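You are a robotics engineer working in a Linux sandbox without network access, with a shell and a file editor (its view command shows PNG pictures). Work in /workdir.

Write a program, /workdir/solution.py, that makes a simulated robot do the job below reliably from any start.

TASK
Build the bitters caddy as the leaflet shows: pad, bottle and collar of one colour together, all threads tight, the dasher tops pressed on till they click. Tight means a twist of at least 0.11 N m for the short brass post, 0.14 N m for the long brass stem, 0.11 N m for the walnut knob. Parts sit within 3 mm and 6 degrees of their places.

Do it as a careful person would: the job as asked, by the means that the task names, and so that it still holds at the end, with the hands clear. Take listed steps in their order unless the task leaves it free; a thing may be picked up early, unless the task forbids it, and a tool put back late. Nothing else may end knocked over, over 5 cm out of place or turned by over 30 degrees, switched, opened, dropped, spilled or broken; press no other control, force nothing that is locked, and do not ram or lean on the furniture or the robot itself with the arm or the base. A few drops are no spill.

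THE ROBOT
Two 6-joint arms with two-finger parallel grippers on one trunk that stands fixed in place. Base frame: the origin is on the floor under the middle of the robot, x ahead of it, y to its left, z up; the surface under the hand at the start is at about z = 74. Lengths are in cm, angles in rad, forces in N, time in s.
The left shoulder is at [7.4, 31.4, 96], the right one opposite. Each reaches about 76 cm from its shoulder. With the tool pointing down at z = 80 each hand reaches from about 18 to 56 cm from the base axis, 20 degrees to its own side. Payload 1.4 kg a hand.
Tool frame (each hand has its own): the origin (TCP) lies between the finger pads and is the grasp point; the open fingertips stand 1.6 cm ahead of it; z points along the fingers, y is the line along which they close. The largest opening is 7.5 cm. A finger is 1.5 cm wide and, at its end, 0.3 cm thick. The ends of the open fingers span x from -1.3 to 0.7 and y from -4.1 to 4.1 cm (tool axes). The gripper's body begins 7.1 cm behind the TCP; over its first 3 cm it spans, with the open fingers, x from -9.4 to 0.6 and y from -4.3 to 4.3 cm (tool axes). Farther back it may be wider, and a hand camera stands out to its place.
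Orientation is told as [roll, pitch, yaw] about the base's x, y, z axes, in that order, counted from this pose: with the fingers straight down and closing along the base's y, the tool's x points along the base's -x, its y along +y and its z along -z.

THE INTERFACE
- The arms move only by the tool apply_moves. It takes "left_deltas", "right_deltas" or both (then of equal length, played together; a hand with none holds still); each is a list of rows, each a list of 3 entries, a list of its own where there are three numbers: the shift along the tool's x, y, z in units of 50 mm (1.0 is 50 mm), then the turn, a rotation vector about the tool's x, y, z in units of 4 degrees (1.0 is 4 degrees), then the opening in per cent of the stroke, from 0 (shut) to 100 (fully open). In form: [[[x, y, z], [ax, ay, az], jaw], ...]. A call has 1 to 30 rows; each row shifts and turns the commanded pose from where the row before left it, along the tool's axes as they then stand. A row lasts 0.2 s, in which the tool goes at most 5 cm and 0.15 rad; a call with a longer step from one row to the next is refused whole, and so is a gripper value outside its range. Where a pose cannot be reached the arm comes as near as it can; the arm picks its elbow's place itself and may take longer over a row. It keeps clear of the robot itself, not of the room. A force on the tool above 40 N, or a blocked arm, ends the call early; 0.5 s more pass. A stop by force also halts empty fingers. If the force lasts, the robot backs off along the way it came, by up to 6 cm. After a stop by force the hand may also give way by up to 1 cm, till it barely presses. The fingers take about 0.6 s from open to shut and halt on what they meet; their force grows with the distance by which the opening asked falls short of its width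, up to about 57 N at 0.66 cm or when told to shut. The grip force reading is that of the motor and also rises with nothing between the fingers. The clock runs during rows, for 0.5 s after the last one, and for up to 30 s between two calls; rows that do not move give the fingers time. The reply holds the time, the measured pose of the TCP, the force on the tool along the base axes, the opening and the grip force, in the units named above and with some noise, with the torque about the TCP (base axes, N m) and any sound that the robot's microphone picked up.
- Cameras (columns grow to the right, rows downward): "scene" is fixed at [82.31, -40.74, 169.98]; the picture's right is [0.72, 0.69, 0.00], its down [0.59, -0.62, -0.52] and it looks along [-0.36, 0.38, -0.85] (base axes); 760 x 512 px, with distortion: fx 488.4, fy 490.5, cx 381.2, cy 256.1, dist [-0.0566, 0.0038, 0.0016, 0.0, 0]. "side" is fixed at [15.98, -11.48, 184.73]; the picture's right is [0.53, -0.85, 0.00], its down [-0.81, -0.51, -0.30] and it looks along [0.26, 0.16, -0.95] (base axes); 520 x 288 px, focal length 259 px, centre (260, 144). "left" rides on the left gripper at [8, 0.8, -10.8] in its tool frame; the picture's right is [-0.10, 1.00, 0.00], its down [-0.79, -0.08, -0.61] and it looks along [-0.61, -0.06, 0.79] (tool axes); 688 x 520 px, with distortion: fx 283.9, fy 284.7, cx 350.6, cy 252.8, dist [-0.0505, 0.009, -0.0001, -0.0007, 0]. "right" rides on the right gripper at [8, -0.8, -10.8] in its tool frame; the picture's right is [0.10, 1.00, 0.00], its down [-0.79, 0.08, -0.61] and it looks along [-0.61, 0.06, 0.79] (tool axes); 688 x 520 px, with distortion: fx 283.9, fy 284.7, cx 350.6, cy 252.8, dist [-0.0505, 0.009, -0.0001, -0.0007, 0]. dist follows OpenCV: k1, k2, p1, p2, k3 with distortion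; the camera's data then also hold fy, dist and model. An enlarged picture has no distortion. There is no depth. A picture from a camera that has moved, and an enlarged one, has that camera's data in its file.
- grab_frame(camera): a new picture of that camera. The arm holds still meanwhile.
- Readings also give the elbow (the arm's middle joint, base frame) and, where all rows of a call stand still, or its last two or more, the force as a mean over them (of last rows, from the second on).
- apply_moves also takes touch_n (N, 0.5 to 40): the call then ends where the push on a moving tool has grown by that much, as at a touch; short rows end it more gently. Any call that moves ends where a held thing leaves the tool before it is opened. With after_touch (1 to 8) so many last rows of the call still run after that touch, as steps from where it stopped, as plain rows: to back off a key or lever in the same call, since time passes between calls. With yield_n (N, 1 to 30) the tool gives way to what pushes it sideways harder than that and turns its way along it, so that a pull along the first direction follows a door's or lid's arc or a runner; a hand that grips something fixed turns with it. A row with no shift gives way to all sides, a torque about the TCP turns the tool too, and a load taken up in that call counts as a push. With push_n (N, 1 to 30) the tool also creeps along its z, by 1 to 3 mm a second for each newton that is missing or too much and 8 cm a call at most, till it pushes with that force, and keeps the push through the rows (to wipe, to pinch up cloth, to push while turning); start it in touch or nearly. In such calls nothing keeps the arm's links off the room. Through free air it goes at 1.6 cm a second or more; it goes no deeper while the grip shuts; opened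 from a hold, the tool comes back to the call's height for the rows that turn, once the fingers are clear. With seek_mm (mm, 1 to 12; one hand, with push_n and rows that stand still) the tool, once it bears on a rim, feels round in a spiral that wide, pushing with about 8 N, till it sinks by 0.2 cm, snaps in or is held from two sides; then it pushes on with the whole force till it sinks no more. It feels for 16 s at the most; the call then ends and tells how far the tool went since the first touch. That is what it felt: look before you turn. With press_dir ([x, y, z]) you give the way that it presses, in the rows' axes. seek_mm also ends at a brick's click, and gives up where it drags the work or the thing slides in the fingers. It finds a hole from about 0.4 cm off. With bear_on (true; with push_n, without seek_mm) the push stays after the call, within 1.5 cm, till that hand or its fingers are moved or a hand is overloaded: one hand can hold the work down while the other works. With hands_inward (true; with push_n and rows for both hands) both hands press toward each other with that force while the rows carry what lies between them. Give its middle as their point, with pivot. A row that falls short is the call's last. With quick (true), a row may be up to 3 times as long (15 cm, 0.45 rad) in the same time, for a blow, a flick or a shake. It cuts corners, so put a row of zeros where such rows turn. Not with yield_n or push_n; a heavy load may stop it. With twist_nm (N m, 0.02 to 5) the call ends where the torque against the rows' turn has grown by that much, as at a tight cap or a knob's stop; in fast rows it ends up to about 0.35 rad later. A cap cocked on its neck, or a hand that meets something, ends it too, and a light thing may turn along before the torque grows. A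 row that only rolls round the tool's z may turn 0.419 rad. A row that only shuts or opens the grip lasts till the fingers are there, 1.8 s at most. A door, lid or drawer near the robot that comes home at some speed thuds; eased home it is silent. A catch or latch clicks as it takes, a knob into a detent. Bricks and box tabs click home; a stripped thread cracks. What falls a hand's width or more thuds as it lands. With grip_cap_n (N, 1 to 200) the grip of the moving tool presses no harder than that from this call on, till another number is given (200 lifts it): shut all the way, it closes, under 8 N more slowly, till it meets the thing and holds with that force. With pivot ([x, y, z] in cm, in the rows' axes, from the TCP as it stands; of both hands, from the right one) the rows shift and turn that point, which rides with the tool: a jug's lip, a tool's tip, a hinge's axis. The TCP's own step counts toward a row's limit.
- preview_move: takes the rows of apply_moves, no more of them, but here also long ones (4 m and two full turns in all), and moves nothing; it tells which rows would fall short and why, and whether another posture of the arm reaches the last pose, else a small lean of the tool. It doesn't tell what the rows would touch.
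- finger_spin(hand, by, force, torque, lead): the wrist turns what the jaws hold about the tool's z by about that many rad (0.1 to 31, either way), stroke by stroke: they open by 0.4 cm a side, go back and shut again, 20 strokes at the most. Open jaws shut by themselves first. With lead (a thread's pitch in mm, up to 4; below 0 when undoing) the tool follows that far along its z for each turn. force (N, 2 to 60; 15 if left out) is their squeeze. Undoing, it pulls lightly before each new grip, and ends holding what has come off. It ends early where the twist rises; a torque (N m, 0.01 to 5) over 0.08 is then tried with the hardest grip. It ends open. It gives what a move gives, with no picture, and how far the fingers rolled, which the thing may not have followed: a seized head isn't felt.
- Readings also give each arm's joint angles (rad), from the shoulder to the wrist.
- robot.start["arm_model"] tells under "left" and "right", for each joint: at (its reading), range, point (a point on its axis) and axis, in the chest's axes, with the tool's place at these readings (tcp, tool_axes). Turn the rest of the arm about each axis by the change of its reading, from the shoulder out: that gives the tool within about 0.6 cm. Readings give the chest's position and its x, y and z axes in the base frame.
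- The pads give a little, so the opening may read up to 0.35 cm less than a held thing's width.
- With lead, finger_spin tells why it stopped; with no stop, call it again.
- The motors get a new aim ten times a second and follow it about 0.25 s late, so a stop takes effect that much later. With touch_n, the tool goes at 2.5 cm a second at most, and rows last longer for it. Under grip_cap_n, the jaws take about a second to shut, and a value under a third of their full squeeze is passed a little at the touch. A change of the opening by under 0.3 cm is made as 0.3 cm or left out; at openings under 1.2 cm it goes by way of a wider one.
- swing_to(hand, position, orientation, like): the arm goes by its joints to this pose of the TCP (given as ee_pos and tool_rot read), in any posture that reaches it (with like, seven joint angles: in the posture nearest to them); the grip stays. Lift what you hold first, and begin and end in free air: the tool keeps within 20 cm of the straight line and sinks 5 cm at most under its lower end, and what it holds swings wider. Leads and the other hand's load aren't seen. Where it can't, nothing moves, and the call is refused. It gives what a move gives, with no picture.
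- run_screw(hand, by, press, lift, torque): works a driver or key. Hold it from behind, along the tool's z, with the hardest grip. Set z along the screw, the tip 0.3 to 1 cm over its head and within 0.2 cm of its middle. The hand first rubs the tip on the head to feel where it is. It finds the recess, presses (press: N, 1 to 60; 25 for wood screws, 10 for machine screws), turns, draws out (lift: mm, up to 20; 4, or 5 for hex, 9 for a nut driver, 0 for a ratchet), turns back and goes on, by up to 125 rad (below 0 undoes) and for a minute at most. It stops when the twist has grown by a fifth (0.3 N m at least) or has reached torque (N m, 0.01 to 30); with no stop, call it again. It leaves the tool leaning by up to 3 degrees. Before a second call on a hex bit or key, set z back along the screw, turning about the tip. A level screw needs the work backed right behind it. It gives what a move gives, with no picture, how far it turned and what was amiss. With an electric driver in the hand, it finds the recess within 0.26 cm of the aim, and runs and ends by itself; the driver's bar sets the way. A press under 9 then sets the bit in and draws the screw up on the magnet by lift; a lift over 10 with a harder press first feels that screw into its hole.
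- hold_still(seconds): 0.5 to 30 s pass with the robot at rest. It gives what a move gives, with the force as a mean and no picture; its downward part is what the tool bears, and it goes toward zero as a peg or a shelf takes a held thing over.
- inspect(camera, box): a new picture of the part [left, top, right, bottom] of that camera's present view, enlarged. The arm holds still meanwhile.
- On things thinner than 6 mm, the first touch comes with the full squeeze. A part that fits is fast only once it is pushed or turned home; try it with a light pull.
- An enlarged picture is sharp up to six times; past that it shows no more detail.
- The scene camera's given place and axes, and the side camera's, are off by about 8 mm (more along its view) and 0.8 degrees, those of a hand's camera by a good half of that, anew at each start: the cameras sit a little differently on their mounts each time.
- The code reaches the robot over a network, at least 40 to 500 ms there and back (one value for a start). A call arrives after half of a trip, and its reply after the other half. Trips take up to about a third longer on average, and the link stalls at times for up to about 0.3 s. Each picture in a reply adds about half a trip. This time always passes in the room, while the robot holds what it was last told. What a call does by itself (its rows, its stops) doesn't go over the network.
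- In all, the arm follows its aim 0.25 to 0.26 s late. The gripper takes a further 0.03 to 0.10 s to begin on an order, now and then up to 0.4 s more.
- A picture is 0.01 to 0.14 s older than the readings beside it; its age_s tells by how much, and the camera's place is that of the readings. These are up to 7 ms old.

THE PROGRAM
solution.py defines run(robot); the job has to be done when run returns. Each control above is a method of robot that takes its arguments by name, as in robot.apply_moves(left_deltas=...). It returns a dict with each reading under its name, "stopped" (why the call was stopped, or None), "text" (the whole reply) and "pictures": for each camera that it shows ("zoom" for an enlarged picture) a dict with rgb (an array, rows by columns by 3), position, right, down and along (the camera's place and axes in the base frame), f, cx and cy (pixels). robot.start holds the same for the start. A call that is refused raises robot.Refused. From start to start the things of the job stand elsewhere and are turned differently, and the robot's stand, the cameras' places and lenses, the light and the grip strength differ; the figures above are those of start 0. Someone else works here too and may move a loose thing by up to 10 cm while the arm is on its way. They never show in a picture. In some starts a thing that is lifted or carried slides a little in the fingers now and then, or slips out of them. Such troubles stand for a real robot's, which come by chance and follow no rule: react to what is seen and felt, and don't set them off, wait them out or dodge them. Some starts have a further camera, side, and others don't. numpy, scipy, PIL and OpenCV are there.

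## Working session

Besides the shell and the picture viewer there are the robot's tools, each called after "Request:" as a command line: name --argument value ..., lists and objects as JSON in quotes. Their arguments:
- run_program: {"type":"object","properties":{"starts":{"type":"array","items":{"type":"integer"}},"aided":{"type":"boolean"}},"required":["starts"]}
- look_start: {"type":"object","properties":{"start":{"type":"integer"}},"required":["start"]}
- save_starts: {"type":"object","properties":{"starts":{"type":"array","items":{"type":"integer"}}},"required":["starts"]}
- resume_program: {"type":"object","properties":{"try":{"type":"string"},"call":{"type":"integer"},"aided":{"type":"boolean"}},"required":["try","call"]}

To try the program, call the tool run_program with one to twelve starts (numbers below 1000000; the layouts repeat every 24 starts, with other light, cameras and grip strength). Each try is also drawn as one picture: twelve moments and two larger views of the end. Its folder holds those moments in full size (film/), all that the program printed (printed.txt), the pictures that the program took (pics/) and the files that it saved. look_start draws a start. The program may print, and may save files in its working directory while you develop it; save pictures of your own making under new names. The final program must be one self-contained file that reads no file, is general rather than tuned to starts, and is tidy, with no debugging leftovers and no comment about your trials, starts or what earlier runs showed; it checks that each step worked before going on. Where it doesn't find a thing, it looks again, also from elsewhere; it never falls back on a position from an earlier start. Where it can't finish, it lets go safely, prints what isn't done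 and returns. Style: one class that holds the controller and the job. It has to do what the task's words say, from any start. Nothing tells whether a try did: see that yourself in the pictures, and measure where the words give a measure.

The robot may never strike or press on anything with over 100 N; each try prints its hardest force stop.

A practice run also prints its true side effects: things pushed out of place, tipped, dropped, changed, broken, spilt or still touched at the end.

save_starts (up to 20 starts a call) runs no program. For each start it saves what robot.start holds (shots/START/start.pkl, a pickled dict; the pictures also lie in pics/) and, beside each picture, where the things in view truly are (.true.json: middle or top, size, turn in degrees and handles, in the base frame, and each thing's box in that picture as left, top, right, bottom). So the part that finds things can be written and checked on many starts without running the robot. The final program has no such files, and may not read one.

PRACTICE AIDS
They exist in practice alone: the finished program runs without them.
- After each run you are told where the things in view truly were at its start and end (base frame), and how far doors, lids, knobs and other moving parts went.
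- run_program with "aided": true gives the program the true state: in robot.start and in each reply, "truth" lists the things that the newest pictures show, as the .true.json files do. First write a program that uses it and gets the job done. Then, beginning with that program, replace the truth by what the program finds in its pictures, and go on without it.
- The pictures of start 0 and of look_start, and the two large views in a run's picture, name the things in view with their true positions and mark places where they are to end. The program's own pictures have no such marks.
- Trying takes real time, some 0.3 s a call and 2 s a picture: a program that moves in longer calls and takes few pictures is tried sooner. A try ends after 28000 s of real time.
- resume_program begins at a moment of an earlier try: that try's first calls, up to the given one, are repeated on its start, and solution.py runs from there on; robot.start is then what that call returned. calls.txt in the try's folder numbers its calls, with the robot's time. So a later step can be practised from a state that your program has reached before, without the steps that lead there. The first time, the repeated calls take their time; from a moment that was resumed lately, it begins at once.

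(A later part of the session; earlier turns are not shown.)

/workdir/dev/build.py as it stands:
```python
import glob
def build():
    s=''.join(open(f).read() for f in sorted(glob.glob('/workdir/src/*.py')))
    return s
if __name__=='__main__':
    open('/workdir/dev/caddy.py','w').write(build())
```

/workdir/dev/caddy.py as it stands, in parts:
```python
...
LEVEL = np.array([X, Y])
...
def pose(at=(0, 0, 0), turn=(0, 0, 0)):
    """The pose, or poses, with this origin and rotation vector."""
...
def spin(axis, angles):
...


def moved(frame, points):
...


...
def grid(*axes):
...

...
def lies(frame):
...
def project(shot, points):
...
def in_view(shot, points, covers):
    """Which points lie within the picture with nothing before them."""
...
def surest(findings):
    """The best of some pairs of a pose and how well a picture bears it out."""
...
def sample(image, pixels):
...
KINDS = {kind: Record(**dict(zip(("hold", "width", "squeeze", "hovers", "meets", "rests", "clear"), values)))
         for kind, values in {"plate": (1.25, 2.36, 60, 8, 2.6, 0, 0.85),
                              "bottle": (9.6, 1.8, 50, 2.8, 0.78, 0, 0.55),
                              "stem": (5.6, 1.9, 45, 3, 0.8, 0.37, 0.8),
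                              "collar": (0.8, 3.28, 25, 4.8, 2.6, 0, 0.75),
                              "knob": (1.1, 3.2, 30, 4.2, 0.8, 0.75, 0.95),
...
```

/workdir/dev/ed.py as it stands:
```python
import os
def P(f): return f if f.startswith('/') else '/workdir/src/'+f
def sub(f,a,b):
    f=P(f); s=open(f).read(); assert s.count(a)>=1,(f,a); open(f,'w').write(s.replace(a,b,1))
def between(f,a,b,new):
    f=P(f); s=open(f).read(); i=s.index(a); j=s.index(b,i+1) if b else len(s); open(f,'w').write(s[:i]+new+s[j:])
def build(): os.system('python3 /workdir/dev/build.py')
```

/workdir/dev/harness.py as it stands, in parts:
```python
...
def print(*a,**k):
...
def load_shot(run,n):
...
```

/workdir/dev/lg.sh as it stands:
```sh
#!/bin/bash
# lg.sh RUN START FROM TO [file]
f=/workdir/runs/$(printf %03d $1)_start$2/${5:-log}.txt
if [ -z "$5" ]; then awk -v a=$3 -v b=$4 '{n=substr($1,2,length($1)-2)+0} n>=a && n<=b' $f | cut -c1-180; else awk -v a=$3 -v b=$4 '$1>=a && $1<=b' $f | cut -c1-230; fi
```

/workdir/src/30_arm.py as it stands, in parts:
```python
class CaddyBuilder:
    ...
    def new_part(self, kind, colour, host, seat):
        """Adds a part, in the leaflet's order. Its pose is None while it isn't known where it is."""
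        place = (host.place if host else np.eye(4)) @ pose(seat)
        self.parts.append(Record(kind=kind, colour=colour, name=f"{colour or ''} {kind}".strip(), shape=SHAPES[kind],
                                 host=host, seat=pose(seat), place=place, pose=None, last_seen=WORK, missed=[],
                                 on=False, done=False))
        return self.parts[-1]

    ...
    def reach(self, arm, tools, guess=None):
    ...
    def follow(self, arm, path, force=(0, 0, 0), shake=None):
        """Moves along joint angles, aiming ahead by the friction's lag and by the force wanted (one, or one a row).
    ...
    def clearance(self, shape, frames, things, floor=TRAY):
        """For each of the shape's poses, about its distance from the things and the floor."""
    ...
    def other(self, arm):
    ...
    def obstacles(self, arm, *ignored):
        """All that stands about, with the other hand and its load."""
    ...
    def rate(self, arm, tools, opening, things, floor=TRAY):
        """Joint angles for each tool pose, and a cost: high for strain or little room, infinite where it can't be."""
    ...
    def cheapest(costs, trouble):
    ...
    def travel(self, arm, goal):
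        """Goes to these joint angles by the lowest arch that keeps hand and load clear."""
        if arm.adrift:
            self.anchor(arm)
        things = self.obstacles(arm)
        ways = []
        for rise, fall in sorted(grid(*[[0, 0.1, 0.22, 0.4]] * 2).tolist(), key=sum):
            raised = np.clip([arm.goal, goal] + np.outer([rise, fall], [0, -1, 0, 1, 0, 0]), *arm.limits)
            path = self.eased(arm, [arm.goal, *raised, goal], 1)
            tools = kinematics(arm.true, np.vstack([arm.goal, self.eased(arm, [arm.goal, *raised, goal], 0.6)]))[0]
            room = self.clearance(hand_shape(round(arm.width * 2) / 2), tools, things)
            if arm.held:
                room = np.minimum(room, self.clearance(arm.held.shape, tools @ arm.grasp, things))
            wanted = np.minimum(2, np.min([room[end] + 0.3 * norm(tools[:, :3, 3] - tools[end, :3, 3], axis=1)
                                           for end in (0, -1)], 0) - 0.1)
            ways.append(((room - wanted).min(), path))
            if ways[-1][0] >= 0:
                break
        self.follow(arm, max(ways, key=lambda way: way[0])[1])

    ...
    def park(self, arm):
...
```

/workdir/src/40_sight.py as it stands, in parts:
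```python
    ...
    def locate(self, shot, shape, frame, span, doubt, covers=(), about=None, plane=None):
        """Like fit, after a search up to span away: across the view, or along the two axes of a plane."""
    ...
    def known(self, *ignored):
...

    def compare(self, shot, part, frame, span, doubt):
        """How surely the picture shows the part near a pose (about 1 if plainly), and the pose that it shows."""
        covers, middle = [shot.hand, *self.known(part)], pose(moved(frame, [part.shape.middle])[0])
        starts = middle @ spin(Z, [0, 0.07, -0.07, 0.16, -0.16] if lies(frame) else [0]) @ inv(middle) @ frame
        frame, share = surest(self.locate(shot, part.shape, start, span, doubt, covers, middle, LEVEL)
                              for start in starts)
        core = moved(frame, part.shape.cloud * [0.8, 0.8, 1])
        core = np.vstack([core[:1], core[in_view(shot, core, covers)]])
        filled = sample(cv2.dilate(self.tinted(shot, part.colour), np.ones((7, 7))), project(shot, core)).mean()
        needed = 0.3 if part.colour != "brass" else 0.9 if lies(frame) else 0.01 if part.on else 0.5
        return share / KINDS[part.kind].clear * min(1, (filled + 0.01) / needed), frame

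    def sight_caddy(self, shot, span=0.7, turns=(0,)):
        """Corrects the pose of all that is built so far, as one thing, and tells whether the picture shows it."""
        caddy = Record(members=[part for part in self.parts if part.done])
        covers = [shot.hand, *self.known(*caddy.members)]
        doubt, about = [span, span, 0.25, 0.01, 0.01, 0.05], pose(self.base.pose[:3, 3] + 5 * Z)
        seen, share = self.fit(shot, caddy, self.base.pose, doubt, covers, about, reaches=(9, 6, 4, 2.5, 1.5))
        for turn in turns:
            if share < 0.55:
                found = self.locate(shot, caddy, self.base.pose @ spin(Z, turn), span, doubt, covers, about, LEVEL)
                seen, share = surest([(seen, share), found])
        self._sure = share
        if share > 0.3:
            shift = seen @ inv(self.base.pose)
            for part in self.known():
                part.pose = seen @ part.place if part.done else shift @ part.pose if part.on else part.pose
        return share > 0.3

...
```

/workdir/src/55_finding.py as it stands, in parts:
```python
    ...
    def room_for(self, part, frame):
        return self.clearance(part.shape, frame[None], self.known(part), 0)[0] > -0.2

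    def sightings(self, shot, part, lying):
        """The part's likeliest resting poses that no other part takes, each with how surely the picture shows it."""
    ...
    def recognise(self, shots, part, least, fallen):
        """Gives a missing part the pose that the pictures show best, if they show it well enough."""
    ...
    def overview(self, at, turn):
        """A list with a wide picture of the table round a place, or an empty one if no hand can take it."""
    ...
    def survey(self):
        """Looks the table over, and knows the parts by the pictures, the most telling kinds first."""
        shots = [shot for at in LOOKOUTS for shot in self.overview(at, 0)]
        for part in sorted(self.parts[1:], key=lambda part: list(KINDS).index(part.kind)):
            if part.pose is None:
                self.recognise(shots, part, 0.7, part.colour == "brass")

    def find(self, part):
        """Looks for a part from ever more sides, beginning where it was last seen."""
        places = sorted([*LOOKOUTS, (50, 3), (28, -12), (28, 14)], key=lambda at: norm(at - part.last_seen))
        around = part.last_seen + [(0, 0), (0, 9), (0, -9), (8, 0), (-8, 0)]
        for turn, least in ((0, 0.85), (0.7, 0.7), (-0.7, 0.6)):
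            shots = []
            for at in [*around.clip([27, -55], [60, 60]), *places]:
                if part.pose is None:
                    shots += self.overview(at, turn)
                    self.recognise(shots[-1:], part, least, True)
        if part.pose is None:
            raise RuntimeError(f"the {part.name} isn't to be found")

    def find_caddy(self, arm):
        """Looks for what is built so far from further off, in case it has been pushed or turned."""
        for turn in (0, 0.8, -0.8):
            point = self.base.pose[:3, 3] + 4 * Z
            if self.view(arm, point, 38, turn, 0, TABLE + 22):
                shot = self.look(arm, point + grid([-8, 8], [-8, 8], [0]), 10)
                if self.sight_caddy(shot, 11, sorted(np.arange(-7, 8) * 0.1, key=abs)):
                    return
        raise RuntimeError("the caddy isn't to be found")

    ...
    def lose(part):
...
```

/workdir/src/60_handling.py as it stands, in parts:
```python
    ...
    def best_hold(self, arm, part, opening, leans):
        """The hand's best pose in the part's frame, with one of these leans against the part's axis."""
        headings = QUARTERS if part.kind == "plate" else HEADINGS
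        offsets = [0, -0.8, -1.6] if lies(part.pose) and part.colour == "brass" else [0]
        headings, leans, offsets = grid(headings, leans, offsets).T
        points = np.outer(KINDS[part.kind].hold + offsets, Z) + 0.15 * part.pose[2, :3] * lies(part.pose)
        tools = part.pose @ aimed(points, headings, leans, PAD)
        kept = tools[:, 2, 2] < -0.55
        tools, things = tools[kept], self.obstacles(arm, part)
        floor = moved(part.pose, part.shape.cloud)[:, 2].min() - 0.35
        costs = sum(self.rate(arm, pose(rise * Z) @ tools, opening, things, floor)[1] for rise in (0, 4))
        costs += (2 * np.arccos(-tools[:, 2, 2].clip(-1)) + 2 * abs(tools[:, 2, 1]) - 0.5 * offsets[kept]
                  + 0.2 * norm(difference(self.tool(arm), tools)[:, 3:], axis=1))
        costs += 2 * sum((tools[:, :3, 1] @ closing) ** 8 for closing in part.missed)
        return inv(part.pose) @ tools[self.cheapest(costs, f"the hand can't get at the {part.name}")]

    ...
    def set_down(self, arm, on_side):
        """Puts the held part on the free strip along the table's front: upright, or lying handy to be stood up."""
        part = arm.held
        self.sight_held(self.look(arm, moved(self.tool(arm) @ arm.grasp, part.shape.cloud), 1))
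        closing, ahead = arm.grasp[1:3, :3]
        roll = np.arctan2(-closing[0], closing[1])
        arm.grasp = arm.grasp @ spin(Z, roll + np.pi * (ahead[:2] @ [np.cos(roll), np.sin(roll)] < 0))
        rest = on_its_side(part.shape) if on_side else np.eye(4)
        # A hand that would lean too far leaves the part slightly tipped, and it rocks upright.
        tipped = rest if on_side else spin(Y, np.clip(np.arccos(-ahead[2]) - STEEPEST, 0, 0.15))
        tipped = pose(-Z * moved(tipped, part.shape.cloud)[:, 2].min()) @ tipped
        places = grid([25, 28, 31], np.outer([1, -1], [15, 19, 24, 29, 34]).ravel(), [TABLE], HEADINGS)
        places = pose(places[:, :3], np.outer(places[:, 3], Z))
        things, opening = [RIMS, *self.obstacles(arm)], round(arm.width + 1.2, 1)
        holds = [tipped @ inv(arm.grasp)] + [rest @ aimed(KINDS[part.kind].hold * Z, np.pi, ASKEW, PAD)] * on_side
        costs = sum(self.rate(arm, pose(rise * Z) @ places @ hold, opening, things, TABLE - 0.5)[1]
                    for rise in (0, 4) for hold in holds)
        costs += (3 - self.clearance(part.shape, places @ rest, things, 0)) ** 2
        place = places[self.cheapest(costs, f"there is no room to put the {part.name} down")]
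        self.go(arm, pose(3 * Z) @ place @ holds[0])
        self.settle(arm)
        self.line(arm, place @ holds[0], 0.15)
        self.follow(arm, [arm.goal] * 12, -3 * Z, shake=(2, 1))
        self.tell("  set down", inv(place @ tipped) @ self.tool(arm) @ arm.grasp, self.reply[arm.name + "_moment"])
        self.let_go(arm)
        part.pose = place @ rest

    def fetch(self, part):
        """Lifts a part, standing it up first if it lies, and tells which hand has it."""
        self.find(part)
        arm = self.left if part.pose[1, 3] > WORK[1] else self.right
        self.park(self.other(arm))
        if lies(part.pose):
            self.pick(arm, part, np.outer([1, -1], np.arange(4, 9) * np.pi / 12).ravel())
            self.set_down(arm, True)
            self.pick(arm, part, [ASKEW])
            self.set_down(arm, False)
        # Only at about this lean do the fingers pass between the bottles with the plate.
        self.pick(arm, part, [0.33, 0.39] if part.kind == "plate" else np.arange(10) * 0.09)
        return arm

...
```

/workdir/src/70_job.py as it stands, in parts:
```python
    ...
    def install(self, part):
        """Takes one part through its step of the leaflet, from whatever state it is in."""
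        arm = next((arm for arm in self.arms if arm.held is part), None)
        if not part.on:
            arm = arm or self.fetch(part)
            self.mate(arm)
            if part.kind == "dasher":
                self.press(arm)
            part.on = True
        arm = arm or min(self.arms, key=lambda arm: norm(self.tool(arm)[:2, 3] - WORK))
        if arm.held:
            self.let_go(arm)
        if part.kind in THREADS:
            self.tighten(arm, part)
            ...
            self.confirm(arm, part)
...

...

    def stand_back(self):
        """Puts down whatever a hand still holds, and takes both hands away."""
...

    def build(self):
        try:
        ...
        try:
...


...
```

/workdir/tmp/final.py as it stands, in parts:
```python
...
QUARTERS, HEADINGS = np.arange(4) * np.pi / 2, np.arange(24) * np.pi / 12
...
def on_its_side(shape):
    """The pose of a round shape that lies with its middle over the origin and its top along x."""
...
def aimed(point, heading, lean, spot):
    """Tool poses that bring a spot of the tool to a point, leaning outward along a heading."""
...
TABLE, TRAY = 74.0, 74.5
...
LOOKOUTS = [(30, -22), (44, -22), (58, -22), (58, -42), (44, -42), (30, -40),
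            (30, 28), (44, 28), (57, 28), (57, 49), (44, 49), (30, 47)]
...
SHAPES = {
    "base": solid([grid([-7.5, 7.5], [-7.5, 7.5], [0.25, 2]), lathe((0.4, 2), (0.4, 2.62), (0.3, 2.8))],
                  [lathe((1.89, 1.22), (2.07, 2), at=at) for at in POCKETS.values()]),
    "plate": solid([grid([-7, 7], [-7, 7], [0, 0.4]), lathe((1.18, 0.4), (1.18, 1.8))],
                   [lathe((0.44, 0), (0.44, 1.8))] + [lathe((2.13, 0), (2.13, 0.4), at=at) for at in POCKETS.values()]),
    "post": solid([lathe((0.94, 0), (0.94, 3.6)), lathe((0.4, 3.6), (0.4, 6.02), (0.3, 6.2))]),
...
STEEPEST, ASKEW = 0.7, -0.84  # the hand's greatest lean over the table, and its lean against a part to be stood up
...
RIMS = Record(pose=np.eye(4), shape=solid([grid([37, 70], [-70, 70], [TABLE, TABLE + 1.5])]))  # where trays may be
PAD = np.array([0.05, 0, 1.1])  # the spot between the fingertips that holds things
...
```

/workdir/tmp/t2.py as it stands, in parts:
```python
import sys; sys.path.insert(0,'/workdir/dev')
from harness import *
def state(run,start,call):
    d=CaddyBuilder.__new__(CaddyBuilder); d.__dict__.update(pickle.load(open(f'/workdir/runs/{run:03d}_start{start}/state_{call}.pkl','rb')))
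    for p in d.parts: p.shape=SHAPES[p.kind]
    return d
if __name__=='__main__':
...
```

```bash
cd /workdir; cp -r src tmp/src_before_fixA; cat > tmp/e.py <<'E'
import sys; sys.path.insert(0,'/workdir/dev')
from ed import *
between('40_sight.py','    def compare(','    def sight_caddy(','''    def compare(self, shot, part, frame, span, doubt):
        """How surely the picture shows the part near a pose (about 1 if plainly), and the pose that it shows."""
        covers, middle = [shot.hand, *self.known(part)], pose(moved(frame, [part.shape.middle])[0])
        starts = middle @ spin(Z, [0, 0.07, -0.07, 0.16, -0.16] if lies(frame) else [0]) @ inv(middle) @ frame
        frame, share = surest(self.locate(shot, part.shape, start, span, doubt, covers, middle, LEVEL)
                              for start in starts)
        tinted = cv2.dilate(self.tinted(shot, part.colour), np.ones((7, 7)))

        def filled(points, unseen):
            points = moved(frame, points)
            points = points[in_view(shot, points, covers)]
            return sample(tinted, project(shot, points)).mean() if len(points) else unseen

        needed = 0.3 if part.colour != "brass" else 0.9 if lies(frame) else 0.01 if part.on else 0.5
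        share *= min(1, (filled(part.shape.cloud * [0.8, 0.8, 1], 1) + 0.01) / needed)
        if part.kind == "bottle" and lies(frame):  # the neck tells which way round it lies
            share *= min(1, 2 * filled(grid([0], [-0.5, 0, 0.5], [9, 9.7, 10.4]), 1))
            share *= min(1, 2 - 2 * filled(grid([0], [-1.6, 1.6], [9.4, 10, 10.6]), 0))
        return share / KINDS[part.kind].clear, frame

''')
sub('55_finding.py','''        return self.clearance(part.shape, frame[None], self.known(part), 0)[0] > -0.2
''','''        """Whether the part can be at this pose, given that it may have pushed much smaller ones aside."""
        others = [other for other in self.known(part) if other.on or other.shape.radius > 0.5 * part.shape.radius]
        return self.clearance(part.shape, frame[None], others, 0)[0] > -0.2
''')
build()
E
python3 tmp/e.py
cat > tmp/t3.py <<'E'
import sys; sys.path.insert(0,'/workdir/tmp'); sys.path.insert(0,'/workdir/dev')
from t2 import *
from multiprocessing import Pool
TR={100:((53.1,48.4),-169),123:((53.7,43.2),-168),131:((51.3,40.7),-177),140:((52.2,40.5),-177)}
def job(a):
    st,call,n=a
    d=state(37,st,call); part=[p for p in d.parts if p.name=='red bottle'][0]; part.pose=None
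    for a in d.arms: a.held=None
    shot=load_shot(f'/workdir/runs/037_start{st}',n)
    out=[]
    for lying in (False,True):
      for T,s in d.sightings(shot,part,lying):
        m=moved(T,[part.shape.middle])[0]; h=np.degrees(np.arctan2(T[1,2],T[0,2]))
        ok=lying and norm(m[:2]-TR[st][0])<1.2 and abs((h-TR[st][1]+180)%360-180)<8
        out.append((round(float(s),2),'OK' if ok else (('L' if lying else 'U'),m.round(1).tolist(),round(h))))
    out.sort(key=lambda r:-r[0])
    good=max([s for s,k in out if k=='OK'],default=0); bad=[(s,k) for s,k in out if k!='OK'][:1]
    return st,n,good,bad
jobs=[]
for st,call in ((100,496),(123,414),(131,407),(140,432)):
    have=sorted(n for n in (int(f.split('_')[-1][:-4]) for f in glob.glob(f'/workdir/runs/037_start{st}/shot_*.pkl')) if n>call)[:60]
    jobs+=[(st,call,n) for n in have]
with Pool(os.cpu_count()) as p:
    for r in p.map(job,jobs):
        if r[2] or (r[3] and r[3][0][0]>.35): print(*r)
E
nproc; time python3 tmp/t3.py
```

```text
2
100 501 1.04 [(0.67, ('L', [50.6, 47.8, 76.6], -169))]
100 503 0.75 [(0.5, ('U', [52.0, 49.0, 79.6], 82))]
100 505 1.1 [(0.4, ('L', [48.6, 48.5, 76.3], 11))]
100 507 1.07 [(0.58, ('L', [51.4, 48.4, 76.2], -171))]
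100 509 1.06 [(0.61, ('U', [50.8, 48.5, 79.8], -60))]
100 511 1.08 [(0.5, ('U', [50.9, 47.3, 79.9], -6))]
100 513 1.26 [(0.66, ('L', [55.9, 48.5, 76.2], 29))]
100 517 1.24 [(0.69, ('L', [48.6, 49.2, 76.1], 10))]
100 519 0 [(0.38, ('U', [47.6, 35.5, 79.4], 6))]
100 543 1.05 [(0.35, ('L', [50.6, 49.2, 76.4], 11))]
100 545 0 [(0.63, ('L', [54.2, 48.7, 76.5], 12))]
100 547 1.16 [(0.37, ('L', [52.4, 38.9, 76.1], -92))]
100 549 1.16 [(0.42, ('L', [52.2, 48.0, 76.2], 43))]
100 551 1.16 [(0.47, ('L', [55.4, 49.1, 76.2], 11))]
100 553 1.17 [(0.32, ('U', [52.9, 44.8, 79.5], -43))]
100 555 1.09 [(0.37, ('U', [46.6, 45.3, 79.6], 30))]
100 557 1.16 [(0.52, ('L', [48.9, 49.2, 76.5], 10))]
100 559 1.02 [(0.62, ('L', [56.7, 49.5, 75.7], 12))]
100 561 1.25 [(0.47, ('U', [48.6, 33.4, 79.7], -26))]
100 585 0.93 [(0.53, ('L', [52.0, 49.8, 76.2], 11))]
100 587 0 [(0.52, ('L', [51.8, 50.4, 76.7], 8))]
100 589 1.05 [(0.42, ('L', [51.8, 49.7, 76.5], 13))]
100 591 0.87 [(0.58, ('L', [53.5, 48.7, 76.2], 16))]
100 593 1.09 [(0.59, ('L', [52.6, 49.9, 76.3], 13))]
100 595 1.12 [(0.5, ('L', [51.9, 49.6, 76.5], 13))]
100 597 1.19 [(0.56, ('U', [51.1, 46.6, 79.8], 61))]
100 605 0 [(0.45, ('U', [45.3, 36.6, 79.7], 106))]
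123 419 1.04 [(0.52, ('U', [53.6, 43.2, 79.8], 107))]
123 421 1.13 [(0.57, ('L', [52.0, 43.0, 76.4], -168))]
123 423 1.11 [(0.36, ('U', [51.1, 41.4, 79.7], -69))]
123 425 1.06 [(0.47, ('U', [51.3, 43.3, 79.8], -78))]
123 427 1.13 [(0.51, ('U', [51.1, 43.4, 79.6], 162))]
123 429 1.12 [(0.47, ('U', [54.5, 43.6, 79.1], -162))]
123 431 1.2 [(0.48, ('U', [51.2, 43.6, 79.4], 150))]
123 433 0.91 [(0.28, ('U', [49.1, 39.6, 79.9], 93))]
123 435 1.19 [(0.4, ('L', [56.7, 41.0, 75.9], 41))]
123 437 1.16 [(1.07, ('L', [57.2, 44.2, 75.9], 12))]
123 439 0 [(0.49, ('U', [28.8, 11.0, 79.8], 26))]
123 443 0 [(0.39, ('U', [48.8, 24.7, 79.5], 156))]
123 461 0.98 [(0.39, ('U', [55.5, 40.5, 79.6], 128))]
123 463 0.75 [(0.31, ('L', [54.3, 41.6, 76.2], 17))]
123 465 1.17 [(0.44, ('L', [56.7, 42.1, 76.0], 54))]
123 467 1.02 [(0.63, ('L', [54.6, 45.9, 76.2], 0))]
123 469 1.08 [(0.6, ('L', [54.9, 46.1, 76.1], 0))]
123 471 1.1 [(0.49, ('L', [57.2, 42.8, 76.3], 54))]
123 473 1.13 [(0.44, ('U', [52.5, 43.8, 79.5], -163))]
123 475 1.2 [(0.52, ('L', [56.7, 41.4, 75.8], 46))]
123 477 1.12 [(0.64, ('L', [58.9, 25.8, 76.3], -180))]
123 479 0.91 [(0.48, ('U', [51.1, 44.1, 79.7], -126))]
123 481 0 [(0.49, ('U', [47.9, 25.4, 79.6], -89))]
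123 488 1.04 [(0.45, ('L', [56.7, 40.9, 76.0], 41))]
123 490 1.22 [(0.99, ('L', [57.7, 44.2, 75.9], 12))]
123 492 0 [(0.67, ('L', [59.0, 25.7, 76.3], 180))]
123 496 1.1 [(1.0, ('L', [57.8, 44.1, 75.8], 11))]
123 498 1.21 [(0.49, ('L', [60.5, 44.9, 76.0], 12))]
123 500 0.8 [(0.32, ('U', [53.4, 39.4, 79.5], 148))]
123 502 0 [(0.47, ('U', [28.8, 11.0, 79.9], 4))]
123 504 0 [(0.63, ('L', [53.1, 25.7, 75.9], 0))]
123 508 1.18 [(0.6, ('L', [57.4, 44.2, 76.1], 12))]
123 510 1.08 [(0.48, ('U', [49.0, 43.2, 79.7], -42))]
123 512 0.99 [(0.43, ('U', [44.2, 43.6, 79.7], -67))]
123 530 1.09 [(0.5, ('L', [60.2, 45.0, 76.2], 17))]
123 532 1.13 [(0.32, ('U', [56.7, 45.0, 79.4], -146))]
123 534 1.2 [(0.92, ('L', [58.2, 44.7, 75.7], 11))]
123 536 1.24 [(0.58, ('L', [57.0, 41.7, 75.8], 45))]
123 543 0 [(0.6, ('L', [57.5, 43.6, 76.6], 11))]
123 547 0 [(0.51, ('L', [57.5, 43.8, 76.5], 12))]
123 559 0 [(0.68, ('L', [57.5, 43.8, 76.6], 12))]
131 412 0.81 [(0.41, ('U', [49.3, 40.9, 79.6], 69))]
131 416 0.98 [(0.63, ('L', [49.6, 40.3, 76.5], -177))]
131 418 0.81 [(0.37, ('U', [51.5, 40.8, 79.6], 90))]
131 420 1.11 [(0.35, ('U', [47.3, 41.1, 79.8], -98))]
131 422 1.08 [(0.51, ('U', [50.7, 40.5, 79.4], 44))]
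131 424 1.21 [(0.57, ('L', [50.8, 42.0, 76.3], -163))]
131 426 1.06 [(0.49, ('L', [48.7, 41.5, 76.4], 4))]
131 428 1.18 [(0.53, ('U', [45.2, 31.0, 79.6], -77))]
131 430 1.17 [(0.69, ('L', [54.5, 40.9, 76.1], 3))]
131 432 0 [(0.44, ('U', [42.5, 38.3, 79.7], -86))]
131 454 0.3 [(0.28, ('U', [53.6, 38.9, 79.8], 14))]
131 458 1.09 [(0.4, ('U', [53.2, 37.4, 79.5], -79))]
131 460 0.69 [(0.31, ('L', [57.1, 41.7, 76.2], -151))]
131 462 1.1 [(0.33, ('U', [46.0, 38.1, 79.8], 36))]
131 464 0.97 [(0.29, ('U', [53.0, 37.3, 79.6], -57))]
131 466 1.06 [(0.48, ('L', [45.2, 40.9, 76.5], 4))]
131 468 1.14 [(0.57, ('L', [55.2, 40.7, 75.8], 55))]
131 470 1.09 [(0.65, ('L', [53.5, 40.7, 76.3], 2))]
131 472 0.94 [(0.64, ('L', [49.5, 40.6, 76.3], -177))]
131 496 1.09 [(0.48, ('L', [48.6, 42.0, 76.4], 2))]
131 498 0 [(0.52, ('L', [54.1, 42.2, 76.2], -31))]
131 500 1.02 [(0.42, ('L', [51.1, 41.5, 76.0], 3))]
131 502 1.07 [(0.32, ('U', [53.4, 41.7, 79.4], 106))]
131 504 1.17 [(0.42, ('L', [45.9, 41.7, 76.5], 2))]
131 506 1.09 [(0.31, ('U', [46.1, 40.8, 79.7], -179))]
131 508 1.09 [(0.52, ('L', [51.6, 33.2, 76.3], -179))]
131 510 0 [(0.38, ('U', [51.8, 40.4, 79.8], -26))]
131 512 1.15 [(0.55, ('U', [50.8, 40.5, 79.7], -111))]
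131 516 0 [(0.46, ('L', [52.2, 31.7, 76.3], 180))]
140 437 1.03 [(0.49, ('L', [50.2, 40.1, 76.3], -176))]
140 439 0 [(0.56, ('L', [54.6, 40.7, 76.1], 4))]
140 441 1.0 [(0.36, ('U', [49.7, 39.3, 79.5], 59))]
140 443 1.1 [(0.59, ('L', [50.5, 40.5, 76.3], -176))]
140 445 0 [(0.52, ('U', [50.9, 40.9, 79.3], 101))]
140 447 1.14 [(0.57, ('U', [51.4, 40.6, 79.3], 174))]
140 449 1.25 [(0.61, ('U', [48.7, 41.6, 79.3], 145))]
140 451 1.09 [(0.56, ('L', [49.3, 41.3, 76.3], 2))]
140 453 1.24 [(0.27, ('U', [46.0, 26.3, 79.7], 17))]
140 455 0 [(0.66, ('U', [47.0, 41.2, 79.3], -128))]
140 461 0 [(0.65, ('L', [52.8, 25.5, 76.4], 180))]
140 479 1.17 [(0.43, ('L', [55.8, 40.2, 75.9], 41))]
140 483 1.22 [(0.56, ('L', [55.7, 39.6, 76.4], 55))]
140 485 1.15 [(0.46, ('L', [55.4, 39.8, 76.2], 50))]
140 487 1.04 [(0.5, ('L', [55.8, 40.2, 75.8], 50))]
140 489 1.09 [(0.44, ('L', [50.4, 40.1, 76.1], 30))]
140 491 1.18 [(0.44, ('U', [50.3, 40.0, 79.8], -24))]
140 493 1.23 [(0.62, ('L', [55.6, 39.8, 76.3], 48))]
140 495 0 [(0.76, ('L', [54.2, 40.8, 76.3], 7))]
140 497 0.9 [(0.33, ('L', [52.4, 40.7, 76.2], 15))]
140 499 0 [(0.75, ('L', [52.5, 25.5, 76.5], 180))]
140 521 1.18 [(0.35, ('U', [48.7, 41.3, 79.6], -149))]
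140 523 1.08 [(0.5, ('L', [51.4, 40.2, 76.4], -150))]
140 525 1.04 [(0.47, ('U', [53.0, 41.9, 79.5], -51))]
140 527 1.2 [(0.36, ('U', [47.4, 42.6, 79.3], -156))]
140 529 1.25 [(0.62, ('L', [52.9, 41.8, 76.2], -2))]
140 531 1.15 [(0.42, ('U', [52.6, 40.6, 79.5], 46))]
140 533 1.12 [(0.49, ('U', [46.0, 42.9, 79.8], 60))]
140 535 0 [(0.4, ('U', [51.7, 41.5, 79.6], 74))]
140 537 1.15 [(0.57, ('U', [52.8, 40.6, 79.6], -9))]
140 541 0 [(0.48, ('L', [51.1, 40.8, 76.1], -11))]
real	2m33.689s
user	4m44.534s
sys	0m1.135s
```

```bash
cd /workdir; cat > tmp/e.py <<'E'
import sys; sys.path.insert(0,'/workdir/dev')
from ed import *
between('40_sight.py','        def filled(points','    def sight_caddy(','''        def filled(points, unseen=1):
            points = moved(frame, points)
            points = points[in_view(shot, points, covers)]
            return sample(tinted, project(shot, points)).mean() + 0.01 if len(points) else unseen

        core = filled(part.shape.cloud * [0.8, 0.8, 1])
        if part.kind == "bottle" and lies(frame):  # its neck tells which way round it lies
            neck, beside = grid([0], [-0.5, 0, 0.5], [9, 9.7, 10.4]), grid([0], [-1.6, 1.6], [9.4, 10, 10.6])
            share *= min(0.9, core / 0.7, 2 * filled(neck), 2 - 2 * filled(beside, 0))
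        elif part.colour == "brass":
            share *= min(1, core / (0.9 if lies(frame) else 0.01 if part.on else 0.5))
        else:
            share *= min(1, core / 0.3)
        return share / KINDS[part.kind].clear, frame

''')
sub('55_finding.py','''            raise RuntimeError(f"the {part.name} isn't to be found")
''','''            raise RuntimeError(f"the {part.name} isn't to be found")
''')
between('55_finding.py','    def find(self, part):','    def find_caddy(','''    def find(self, part):
        """Looks for a part from ever more sides, beginning where it was last seen, and for what it has pushed aside."""
        places = sorted([*LOOKOUTS, (50, 3), (28, -12), (28, 14)], key=lambda at: norm(at - part.last_seen))
        around = part.last_seen + [(0, 0), (0, 9), (0, -9), (8, 0), (-8, 0)]
        for turn, least in ((0, 0.85), (0.7, 0.7), (-0.7, 0.6)):
            for at in [*around.clip([27, -55], [60, 60]), *places]:
                shots = self.overview(at, turn)
                self.recognise(shots, part, least, True)
                if part.pose is not None:
                    for other in self.known(part):
                        if not (other.on or self.room_for(other, other.pose)):
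                            self.lose(other)
                            self.recognise(shots, other, 0.7, True)
                    return
        raise RuntimeError(f"the {part.name} isn't to be found")

''')
sub('60_handling.py','''        self.find(part)
''','''        if part.pose is None:
            self.find(part)
        elif part.hemmed:
            self.make_room(part)
''')
sub('60_handling.py','''        return inv(part.pose) @ tools[self.cheapest(''','''        part.hemmed = not np.isfinite(costs).any()
        return inv(part.pose) @ tools[self.cheapest(''')
sub('30_arm.py','on=False, done=False))','hemmed=False, on=False, done=False))')
sub('60_handling.py','''    def fetch(self, part):''','''    def make_room(self, part):
        """Sets aside the loose part nearest to one that the hand can't get at."""
        part.hemmed = False
        others = [other for other in self.known(part) if not other.on and other.kind != "plate"]
        gaps = [self.clearance(part.shape, part.pose[None], [other], 0)[0] for other in others]
        if min(gaps, default=3) < 3:
            self.set_down(self.fetch(others[np.argmin(gaps)]), False)

    def fetch(self, part):''')
sub('70_job.py','''        arm = next((arm for arm in self.arms if arm.held is part), None)
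''','''        self.unload(part)
        arm = next((arm for arm in self.arms if arm.held), None)
''')
between('70_job.py','    def stand_back(','    def build(','''    def unload(self, kept=None):
        """Puts down whatever a hand holds, but for one part."""
        for arm in self.arms:
            if arm.held and arm.held is not kept:
                self.set_down(arm, bool(arm.grasp[2, 2] > -0.5))

    def stand_back(self):
        self.unload()
        for arm in self.arms:
            self.park(arm)

''')
sub('30_arm.py','''        self.follow(arm, max(ways, key''','''        if max(way[0] for way in ways) < -0.3: self.tell("  TIGHT WAY", max(way[0] for way in ways))
        self.follow(arm, max(ways, key''')
sub('/workdir/dev/harness.py','p.shape=SHAPES[p.kind]\n',"p.shape=SHAPES[p.kind]; p.__dict__.setdefault('hemmed',False)\n")
build()
E
python3 tmp/e.py; cat dev/final.py
cat > tmp/t4.py <<'E'
import sys; sys.path.insert(0,'/workdir/tmp'); sys.path.insert(0,'/workdir/dev')
from t2 import *
d=state(37,102,613); d.setbacks=0; d.chance=np.random.default_rng(0)
for arm in d.arms:
  for kind in ('post','stem','bottle'):
    part=[p for p in d.parts if p.kind==kind][0]
    for lean in np.outer([1,-1],np.arange(4,9)*np.pi/12).ravel()[:5]:
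        g=inv(aimed(KINDS[kind].hold*Z,0,lean,PAD))
        closing,ahead=g[1:3,:3]; roll=np.arctan2(-closing[0],closing[1])
        g=g@spin(Z,roll+np.pi*(ahead[:2]@[np.cos(roll),np.sin(roll)]<0))
        rest=on_its_side(part.shape); tipped=pose(-Z*moved(rest,part.shape.cloud)[:,2].min())@rest
        places=grid([25,28,31],np.outer([1,-1],[15,19,24,29,34]).ravel(),[TABLE],HEADINGS); places=pose(places[:,:3],np.outer(places[:,3],Z))
        o=d.other(arm); o.joints=d.reach(o,aimed([24,42*o.side,99],.6*o.side,0,Z))[0]
        things=[RIMS,*d.obstacles(arm)]; op=round(KINDS[kind].width+1.2,1)
        holds=[tipped@inv(g),rest@aimed(KINDS[kind].hold*Z,np.pi,ASKEW,PAD)]
        costs=sum(d.rate(arm,pose(r*Z)@places@h,op,things,TABLE-.5)[1] for r in (0,4) for h in holds)
        costs+=(3-d.clearance(part.shape,places@rest,things,0))**2
        own=places[:,1,3]*arm.side>0
        a=np.where(own,costs,np.inf).argmin(); b=np.where(~own,costs,np.inf).argmin()
        print(arm.name,kind,round(lean,2),'own',costs[a].round(2),places[a,:2,3],'other',costs[b].round(2),places[b,:2,3])
E
python3 tmp/t4.py
```

```text
import re,ast,sys,builtins
sys.path.insert(0,'/workdir/dev')
from build import build
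lines=[l for l in build().split('\n') if not re.search(r'self\.tell\(|self\.probe\(|self\._sure|self\._s |self\.misses|self\._cal',l)]
s='\n'.join(lines).rstrip('\n')+'\n'
out=sys.argv[1] if len(sys.argv)>1 else '/workdir/solution.py'
open(out,'w').write(s)
t=ast.parse(s)
for i,l in enumerate(s.split('\n'),1):
    if len(l)>120: print('long',i,len(l),l.strip()[:70])
    if l!=l.rstrip(): print('space',i)
loads={n.id for n in ast.walk(t) if isinstance(n,ast.Name) and isinstance(n.ctx,ast.Load)}|{n.attr for n in ast.walk(t) if isinstance(n,ast.Attribute) and isinstance(n.ctx,ast.Load)}
for n in ast.walk(t):
    if isinstance(n,ast.FunctionDef):
        if n.name not in loads and n.name not in('run','__init__'): print('unused def',n.name)
        own={m.id for m in ast.walk(n) if isinstance(m,ast.Name) and isinstance(m.ctx,ast.Load)}
        for m in ast.walk(n):
            if isinstance(m,ast.Name) and isinstance(m.ctx,ast.Store) and m.id not in own and m.id!='_': print('unused local',n.name,m.id)
        for a in n.args.args:
            if a.arg not in own and a.arg!='self': print('unused arg',n.name,a.arg)
    if isinstance(n,ast.Name) and isinstance(n.ctx,ast.Store) and n.id not in loads and n.id!='_': print('unused',n.id)
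    if isinstance(n,ast.keyword) and n.arg and n.arg not in loads: print('kw never read',n.arg,end='; ')
print(len(lines),'lines')
left post 1.05 own 1.69 [31. 34.] other 6.13 [ 25. -24.]
left post 1.31 own 1.65 [31. 34.] other 6.29 [ 25. -19.]
left post 1.57 own 1.63 [31. 15.] other inf [25. 15.]
left post 1.83 own 1.83 [31. 19.] other inf [25. 15.]
left post 2.09 own 2.57 [31. 19.] other inf [25. 15.]
left stem 1.05 own 1.7 [31. 29.] other 5.98 [ 25. -24.]
left stem 1.31 own 1.67 [31. 24.] other 7.06 [ 31. -19.]
left stem 1.57 own 1.74 [31. 24.] other 5.42 [ 28. -19.]
left stem 1.83 own 1.88 [31. 24.] other inf [25. 15.]
left stem 2.09 own 2.71 [31. 34.] other inf [25. 15.]
left bottle 1.05 own 2.1 [31. 29.] other 4.68 [ 25. -24.]
left bottle 1.31 own 2.1 [31. 29.] other 9.17 [ 31. -19.]
left bottle 1.57 own 2.17 [31. 24.] other 4.16 [ 28. -19.]
left bottle 1.83 own 2.3 [31. 34.] other inf [25. 15.]
left bottle 2.09 own 2.8 [31. 24.] other inf [25. 15.]
right post 1.05 own 2.02 [ 28. -34.] other 7.63 [25. 24.]
right post 1.31 own 1.59 [ 31. -34.] other inf [25. 15.]
right post 1.57 own 1.67 [ 31. -34.] other inf [25. 15.]
right post 1.83 own 1.84 [ 31. -34.] other inf [25. 15.]
right post 2.09 own 2.89 [ 28. -19.] other inf [25. 15.]
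right stem 1.05 own 2.08 [ 28. -24.] other 6.83 [25. 24.]
right stem 1.31 own 1.76 [ 28. -19.] other inf [25. 15.]
right stem 1.57 own 1.87 [ 28. -19.] other 6.51 [28. 19.]
right stem 1.83 own 1.99 [ 28. -19.] other inf [25. 15.]
right stem 2.09 own 3.12 [ 28. -19.] other inf [25. 15.]
right bottle 1.05 own 2.11 [ 25. -15.] other 5.19 [31. 24.]
right bottle 1.31 own 2.27 [ 25. -15.] other inf [25. 15.]
right bottle 1.57 own 2.31 [ 31. -34.] other 4.71 [28. 19.]
right bottle 1.83 own 2.32 [ 25. -15.] other inf [25. 15.]
right bottle 2.09 own 3.48 [ 28. -19.] other inf [25. 15.]
```

```bash
cd /workdir; dev/lg.sh 37 102 476 535; grep -h -B3 -A12 "set down" runs/036_*/log.txt runs/034_*/log.txt runs/033_*/log.txt 2>/dev/null | grep -B2 -A4 "30.9 14.9" | grep "hold\|held" | cut -c1-150 | head
```

```text
[476] SETBACK TEST DROP orange bottle 3 0
[476] ===== before regain t=1050 cpu=58
[478] install orange bottle
[481]   recognise orange bottle [  59.4   38.1   76.   121.    11.6 -122.1]
[482]   hold [50.1 36.3 77.3] tilt 1 q [-0.15  1.06  1.05  1.02  1.56  0.05]
[485]     saw orange bottle True 1.0 [-0.15 -0.15  0.24  0.02 -0.09 -0.3 ]
[485]     saw blue collar True 0.91 [-0.14 -0.41  0.51  0.08  0.11 -0.28]
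[485]     saw red collar True 1.05 [-0.09 -0.31  0.32  0.46  0.44 -0.01]
[485]     saw orange collar True 0.95 [-0.24 -0.31  0.6   0.09  0.39 -0.15]
[485]     saw dasher True 0.83 [-0.12 -0.37  0.37  0.15  0.04 -0.01]
[485]   hold [49.9 36.2 77.6] tilt 0 q [-0.15  1.05  1.07  1.02  1.56  0.05]
[488]     saw orange bottle True 1.1 [-0.01  0.11 -0.1   0.   -0.02  0.37]
[494]     held 0.67 [-0.31 -0.05 -0.04  0.02 -0.44  0.  ] grasp [-10.1  -0.1   1.2 126.    0.3 128.4]
[499]   set down [-0.16 -0.1   0.04 -0.22  0.14  0.12] [0.05, -0.03, -0.02]
[503]   hold [ 23.7 -10.3  77. ] tilt 42 q [ 1.12  0.58  2.16 -0.34  1.44 -0.13]
[507]     saw orange bottle True 1.27 [ 0.03  0.19  0.36 -0.15 -0.01  0.35]
[507]     saw dasher True 1.05 [ 0.05  0.    0.25  0.35  0.16 -0.07]
[507]     saw dasher True 1.07 [ 0.16 -0.14  0.69  0.59  0.05  0.16]
[507]     saw knob True 1.0 [ 0.58 -0.49  0.46 -0.49 -0.46  0.64]
[507]   hold [ 23.7 -10.1  77.3] tilt 42 q [ 1.12  0.56  2.17 -0.33  1.44 -0.12]
[511]     saw orange bottle True 1.2 [-0.01 -0.01 -0.02 -0.01  0.03  0.  ]
[517]     held 0.91 [-0.09  0.07 -0.02 -0.39 -0.21 -0.44] grasp [ -7.2   0.1   7.6 163.7  -0.3  73.4]
[523]   set down [ 0.04 -0.15  0.03  0.05 -0.14 -0.21] [0.06, 0.06, -0.03]
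[527]   hold [25.  29.  84.7] tilt 0 q [-0.01  0.    2.37  0.75  1.56  0.26]
[531]     saw orange bottle True 1.12 [ 0.25  0.28 -0.16  0.7   0.13 -1.44]
[531]   hold [25.3 29.2 84.5] tilt 1 q [-0.01  0.02  2.36  0.75  1.58  0.24]
[534]     saw orange bottle True 1.06 [ 0.02  0.04  0.01  0.01 -0.08 -1.91]
[99]     held 0.84 [ 0.09 -0.03 -0.2   0.06  1.54  0.13] grasp [  -2.3   -0.     1.9 -144.2   -0.3 -107.5]
[108]   hold [30.9 14.9 75.9] tilt 42 q [ 1.1   0.81  1.76 -0.14  1.78  0.27]
[177]     held 0.8 [ 0.11  0.02 -0.16 -0.16 -0.71 -0.61] grasp [ -2.1   0.    1.9 141.9  -0.7 110.2]
[188]   hold [30.9 14.9 75.9] tilt 42 q [ 1.13  0.8   1.77 -0.18  1.83  0.28]
[192]   hold [31.  14.6 76.3] tilt 42 q [ 1.12  0.79  1.79 -0.2   1.83  0.28]
```

```bash
cd /workdir; sed -i 's/ravel()\[:5\]/ravel()[5:]/' tmp/t4.py; sed -i 's/places\[a,:2,3\],/places[a,:2,3],[d.reach(arm,places[a]@h)[0].round(1) for h in holds],/' tmp/t4.py; python3 tmp/t4.py; python3 - <<'E'
import pickle
d=pickle.load(open('/workdir/runs/037_start102/state_613.pkl','rb')) if 0 else None
import sys; sys.path.insert(0,'/workdir/tmp')
from t2 import *
d=state(37,102,613); print(d.left.limits)
E
```

```text
left post -1.05 own 1.77 [31. 15.] [array([0.7, 0.4, 2.3, 0.3, 2.1, 1.5]), array([0.8, 0.5, 2.3, 0.4, 2.3, 1.6])] other 0.01 [ 25. -24.]
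left post -1.31 own 1.43 [31. 19.] [array([ 0.4,  0.4,  2.4,  0.3,  1.3, -1.1]), array([ 0.1,  0.4,  2.5,  0.2,  0.8, -1.4])] other 0.31 [ 31. -15.]
left post -1.57 own 1.31 [31. 19.] [array([ 0.6,  0.5,  2.2,  0.4,  1.6, -1. ]), array([ 0.1,  0.4,  2.5,  0.2,  0.8, -1.4])] other 3.55 [ 28. -15.]
left post -1.83 own 1.34 [31. 15.] [array([0.3, 0.6, 2. , 0.6, 1.3, 1. ]), array([0.8, 0.5, 2.3, 0.4, 2.3, 1.6])] other inf [25. 15.]
left post -2.09 own 1.51 [31. 34.] [array([-0.6,  0.7,  2.1,  0.6,  1.1,  0.9]), array([0.2, 0.4, 2.4, 0.4, 2.3, 1.8])] other inf [25. 15.]
left stem -1.05 own 1.89 [31. 19.] [array([ 0.2,  0.3,  2.5,  0.2,  1. , -1.4]), array([ 0. ,  0.4,  2.5,  0.3,  0.8, -1.5])] other 0.01 [ 25. -24.]
left stem -1.31 own 1.5 [31. 19.] [array([ 0.3,  0.3,  2.4,  0.3,  1.3, -1.2]), array([ 0. ,  0.4,  2.5,  0.3,  0.8, -1.5])] other 0.63 [ 28. -19.]
left stem -1.57 own 1.36 [31. 19.] [array([ 0.5,  0.4,  2.3,  0.4,  1.6, -1.1]), array([ 0. ,  0.4,  2.5,  0.3,  0.8, -1.5])] other inf [25. 15.]
left stem -1.83 own 1.45 [31. 24.] [array([ 0.5,  0.5,  2.3,  0.5,  1.8, -1.1]), array([-0.2,  0.4,  2.4,  0.5,  0.8, -1.8])] other inf [25. 15.]
left stem -2.09 own 1.51 [31. 24.] [array([ 0.6,  0.7,  2.1,  0.6,  2. , -0.9]), array([-0.2,  0.4,  2.4,  0.5,  0.8, -1.8])] other inf [25. 15.]
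left bottle -1.05 own 2.51 [31. 34.] [array([0.2, 0.2, 2.5, 0.3, 2.1, 1.5]), array([0.4, 0.3, 2.5, 0.4, 2.3, 1.7])] other 0.01 [ 25. -24.]
left bottle -1.31 own 2.08 [31. 34.] [array([0. , 0.2, 2.5, 0.3, 1.8, 1.3]), array([0.4, 0.3, 2.5, 0.4, 2.3, 1.7])] other 0.81 [ 25. -24.]
left bottle -1.57 own 1.74 [31. 34.] [array([-0.2,  0.3,  2.4,  0.4,  1.6,  1.1]), array([0.4, 0.3, 2.5, 0.4, 2.3, 1.7])] other 1.09 [ 25. -15.]
left bottle -1.83 own 1.69 [25. 15.] [array([ 0.8,  0.4,  2.3,  0.5,  1.8, -1. ]), array([ 0.1,  0.3,  2.5,  0.4,  0.8, -1.8])] other inf [25. 15.]
left bottle -2.09 own 1.75 [31. 34.] [array([-0.4,  0.7,  2.1,  0.7,  1.2,  0.8]), array([0.4, 0.3, 2.5, 0.4, 2.3, 1.7])] other inf [25. 15.]
right post -1.05 own 1.81 [ 31. -15.] [array([0.7, 0.4, 2.3, 0.4, 2.1, 1.5]), array([0.8, 0.5, 2.3, 0.4, 2.3, 1.6])] other 0.01 [31. 19.]
right post -1.31 own 1.53 [ 31. -15.] [array([0.5, 0.4, 2.3, 0.4, 1.8, 1.3]), array([0.8, 0.5, 2.3, 0.4, 2.3, 1.6])] other 0.26 [31. 15.]
right post -1.57 own 1.41 [ 31. -15.] [array([0.4, 0.5, 2.2, 0.5, 1.5, 1.2]), array([0.8, 0.5, 2.3, 0.4, 2.3, 1.6])] other 3.99 [28. 15.]
right post -1.83 own 1.41 [ 31. -15.] [array([0.2, 0.6, 2. , 0.6, 1.3, 1. ]), array([0.8, 0.5, 2.3, 0.4, 2.3, 1.6])] other inf [25. 15.]
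right post -2.09 own 1.5 [ 31. -34.] [array([-0.6,  0.7,  2.1,  0.7,  1.1,  0.9]), array([0.1, 0.5, 2.4, 0.5, 2.3, 1.8])] other inf [25. 15.]
right stem -1.05 own 2.21 [ 28. -19.] [array([ 0.2,  0.3,  2.4,  0.4,  1. , -1.7]), array([ 0. ,  0.4,  2.4,  0.5,  0.8, -1.9])] other 0.02 [25. 24.]
right stem -1.31 own 1.84 [ 31. -34.] [array([-0.1,  0.3,  2.5,  0.3,  1.8,  1.2]), array([0.2, 0.4, 2.5, 0.2, 2.3, 1.6])] other 0.49 [25. 19.]
right stem -1.57 own 1.58 [ 31. -34.] [array([-0.3,  0.4,  2.4,  0.4,  1.5,  1.1]), array([0.2, 0.4, 2.5, 0.2, 2.3, 1.6])] other inf [25. 15.]
right stem -1.83 own 1.55 [ 28. -19.] [array([ 0.7,  0.5,  2.3,  0.5,  1.8, -1.1]), array([ 0. ,  0.4,  2.4,  0.5,  0.8, -1.9])] other inf [25. 15.]
right stem -2.09 own 1.74 [ 28. -24.] [array([ 0.6,  0.7,  2.2,  0.6,  2. , -0.8]), array([-0.2,  0.4,  2.5,  0.4,  0.8, -1.8])] other inf [25. 15.]
right bottle -1.05 own 2.53 [ 31. -34.] [array([0.2, 0.3, 2.5, 0.3, 2.1, 1.5]), array([0.4, 0.3, 2.5, 0.4, 2.3, 1.7])] other 0.02 [25. 24.]
right bottle -1.31 own 2.13 [ 31. -34.] [array([0. , 0.2, 2.5, 0.3, 1.8, 1.3]), array([0.4, 0.3, 2.5, 0.4, 2.3, 1.7])] other 0.93 [25. 24.]
right bottle -1.57 own 1.78 [ 25. -15.] [array([ 0.7,  0.3,  2.4,  0.4,  1.5, -1.2]), array([ 0.1,  0.3,  2.5,  0.4,  0.8, -1.8])] other 1.78 [25. 15.]
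right bottle -1.83 own 1.65 [ 25. -15.] [array([ 0.8,  0.4,  2.3,  0.5,  1.8, -1. ]), array([ 0.1,  0.3,  2.5,  0.4,  0.8, -1.8])] other inf [25. 15.]
right bottle -2.09 own 1.87 [ 31. -34.] [array([-0.4,  0.7,  2.1,  0.7,  1.1,  0.8]), array([0.4, 0.3, 2.5, 0.4, 2.3, 1.7])] other inf [25. 15.]
[[-2.503 -1.456  0.6   -1.456  0.115 -1.979]
 [ 2.939  1.979  2.974  1.456  3.027  1.979]]
```

```bash
cd /workdir; cat > tmp/e.py <<'E'
import sys; sys.path.insert(0,'/workdir/dev')
from ed import *
sub('60_handling.py','np.outer([1, -1], [15, 19, 24, 29, 34]).ravel(), [TABLE]','np.multiply(arm.side, [15, 19, 24, 29, 34]), [TABLE]')
sub('60_handling.py','on the free strip along the table\'s front: upright','on its own side of the table\'s free front strip: upright')
build()
E
python3 tmp/e.py; cp runs/037_start100/solution.py tmp/dropper.py; cat tmp/dropper.py; grep -n "own side" src/60_handling.py | awk '{print length($0)}'
```

```text
import sys; sys.path.insert(0,'/workdir/dev')
from harness import *
def run(robot):
    d=Dropper(robot)
    d.plan={k:[(3,0)] for k in ('post','blue bottle','green bottle','red bottle','orange bottle','plate','stem','knob','blue collar','red collar')}
    d.plan['dasher']=[(3,0),(None,0),(3,0),(None,0),(3,0)]
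    try: d.build()
    except Exception: d.say(traceback.format_exc()); print(traceback.format_exc()[-300:])
124
```

```bash
cd /workdir; cat > tmp/e.py <<'E'
import sys; sys.path.insert(0,'/workdir/dev')
from ed import *
sub('60_handling.py','''on its own side of the table's free front strip: upright, or lying handy to be stood up.''','''on the arm's side of the table's free front: upright, or lying handy to be stood up.''')
build()
E
python3 tmp/e.py; cp tmp/dropper.py solution.py
```

```text
(no output)
```

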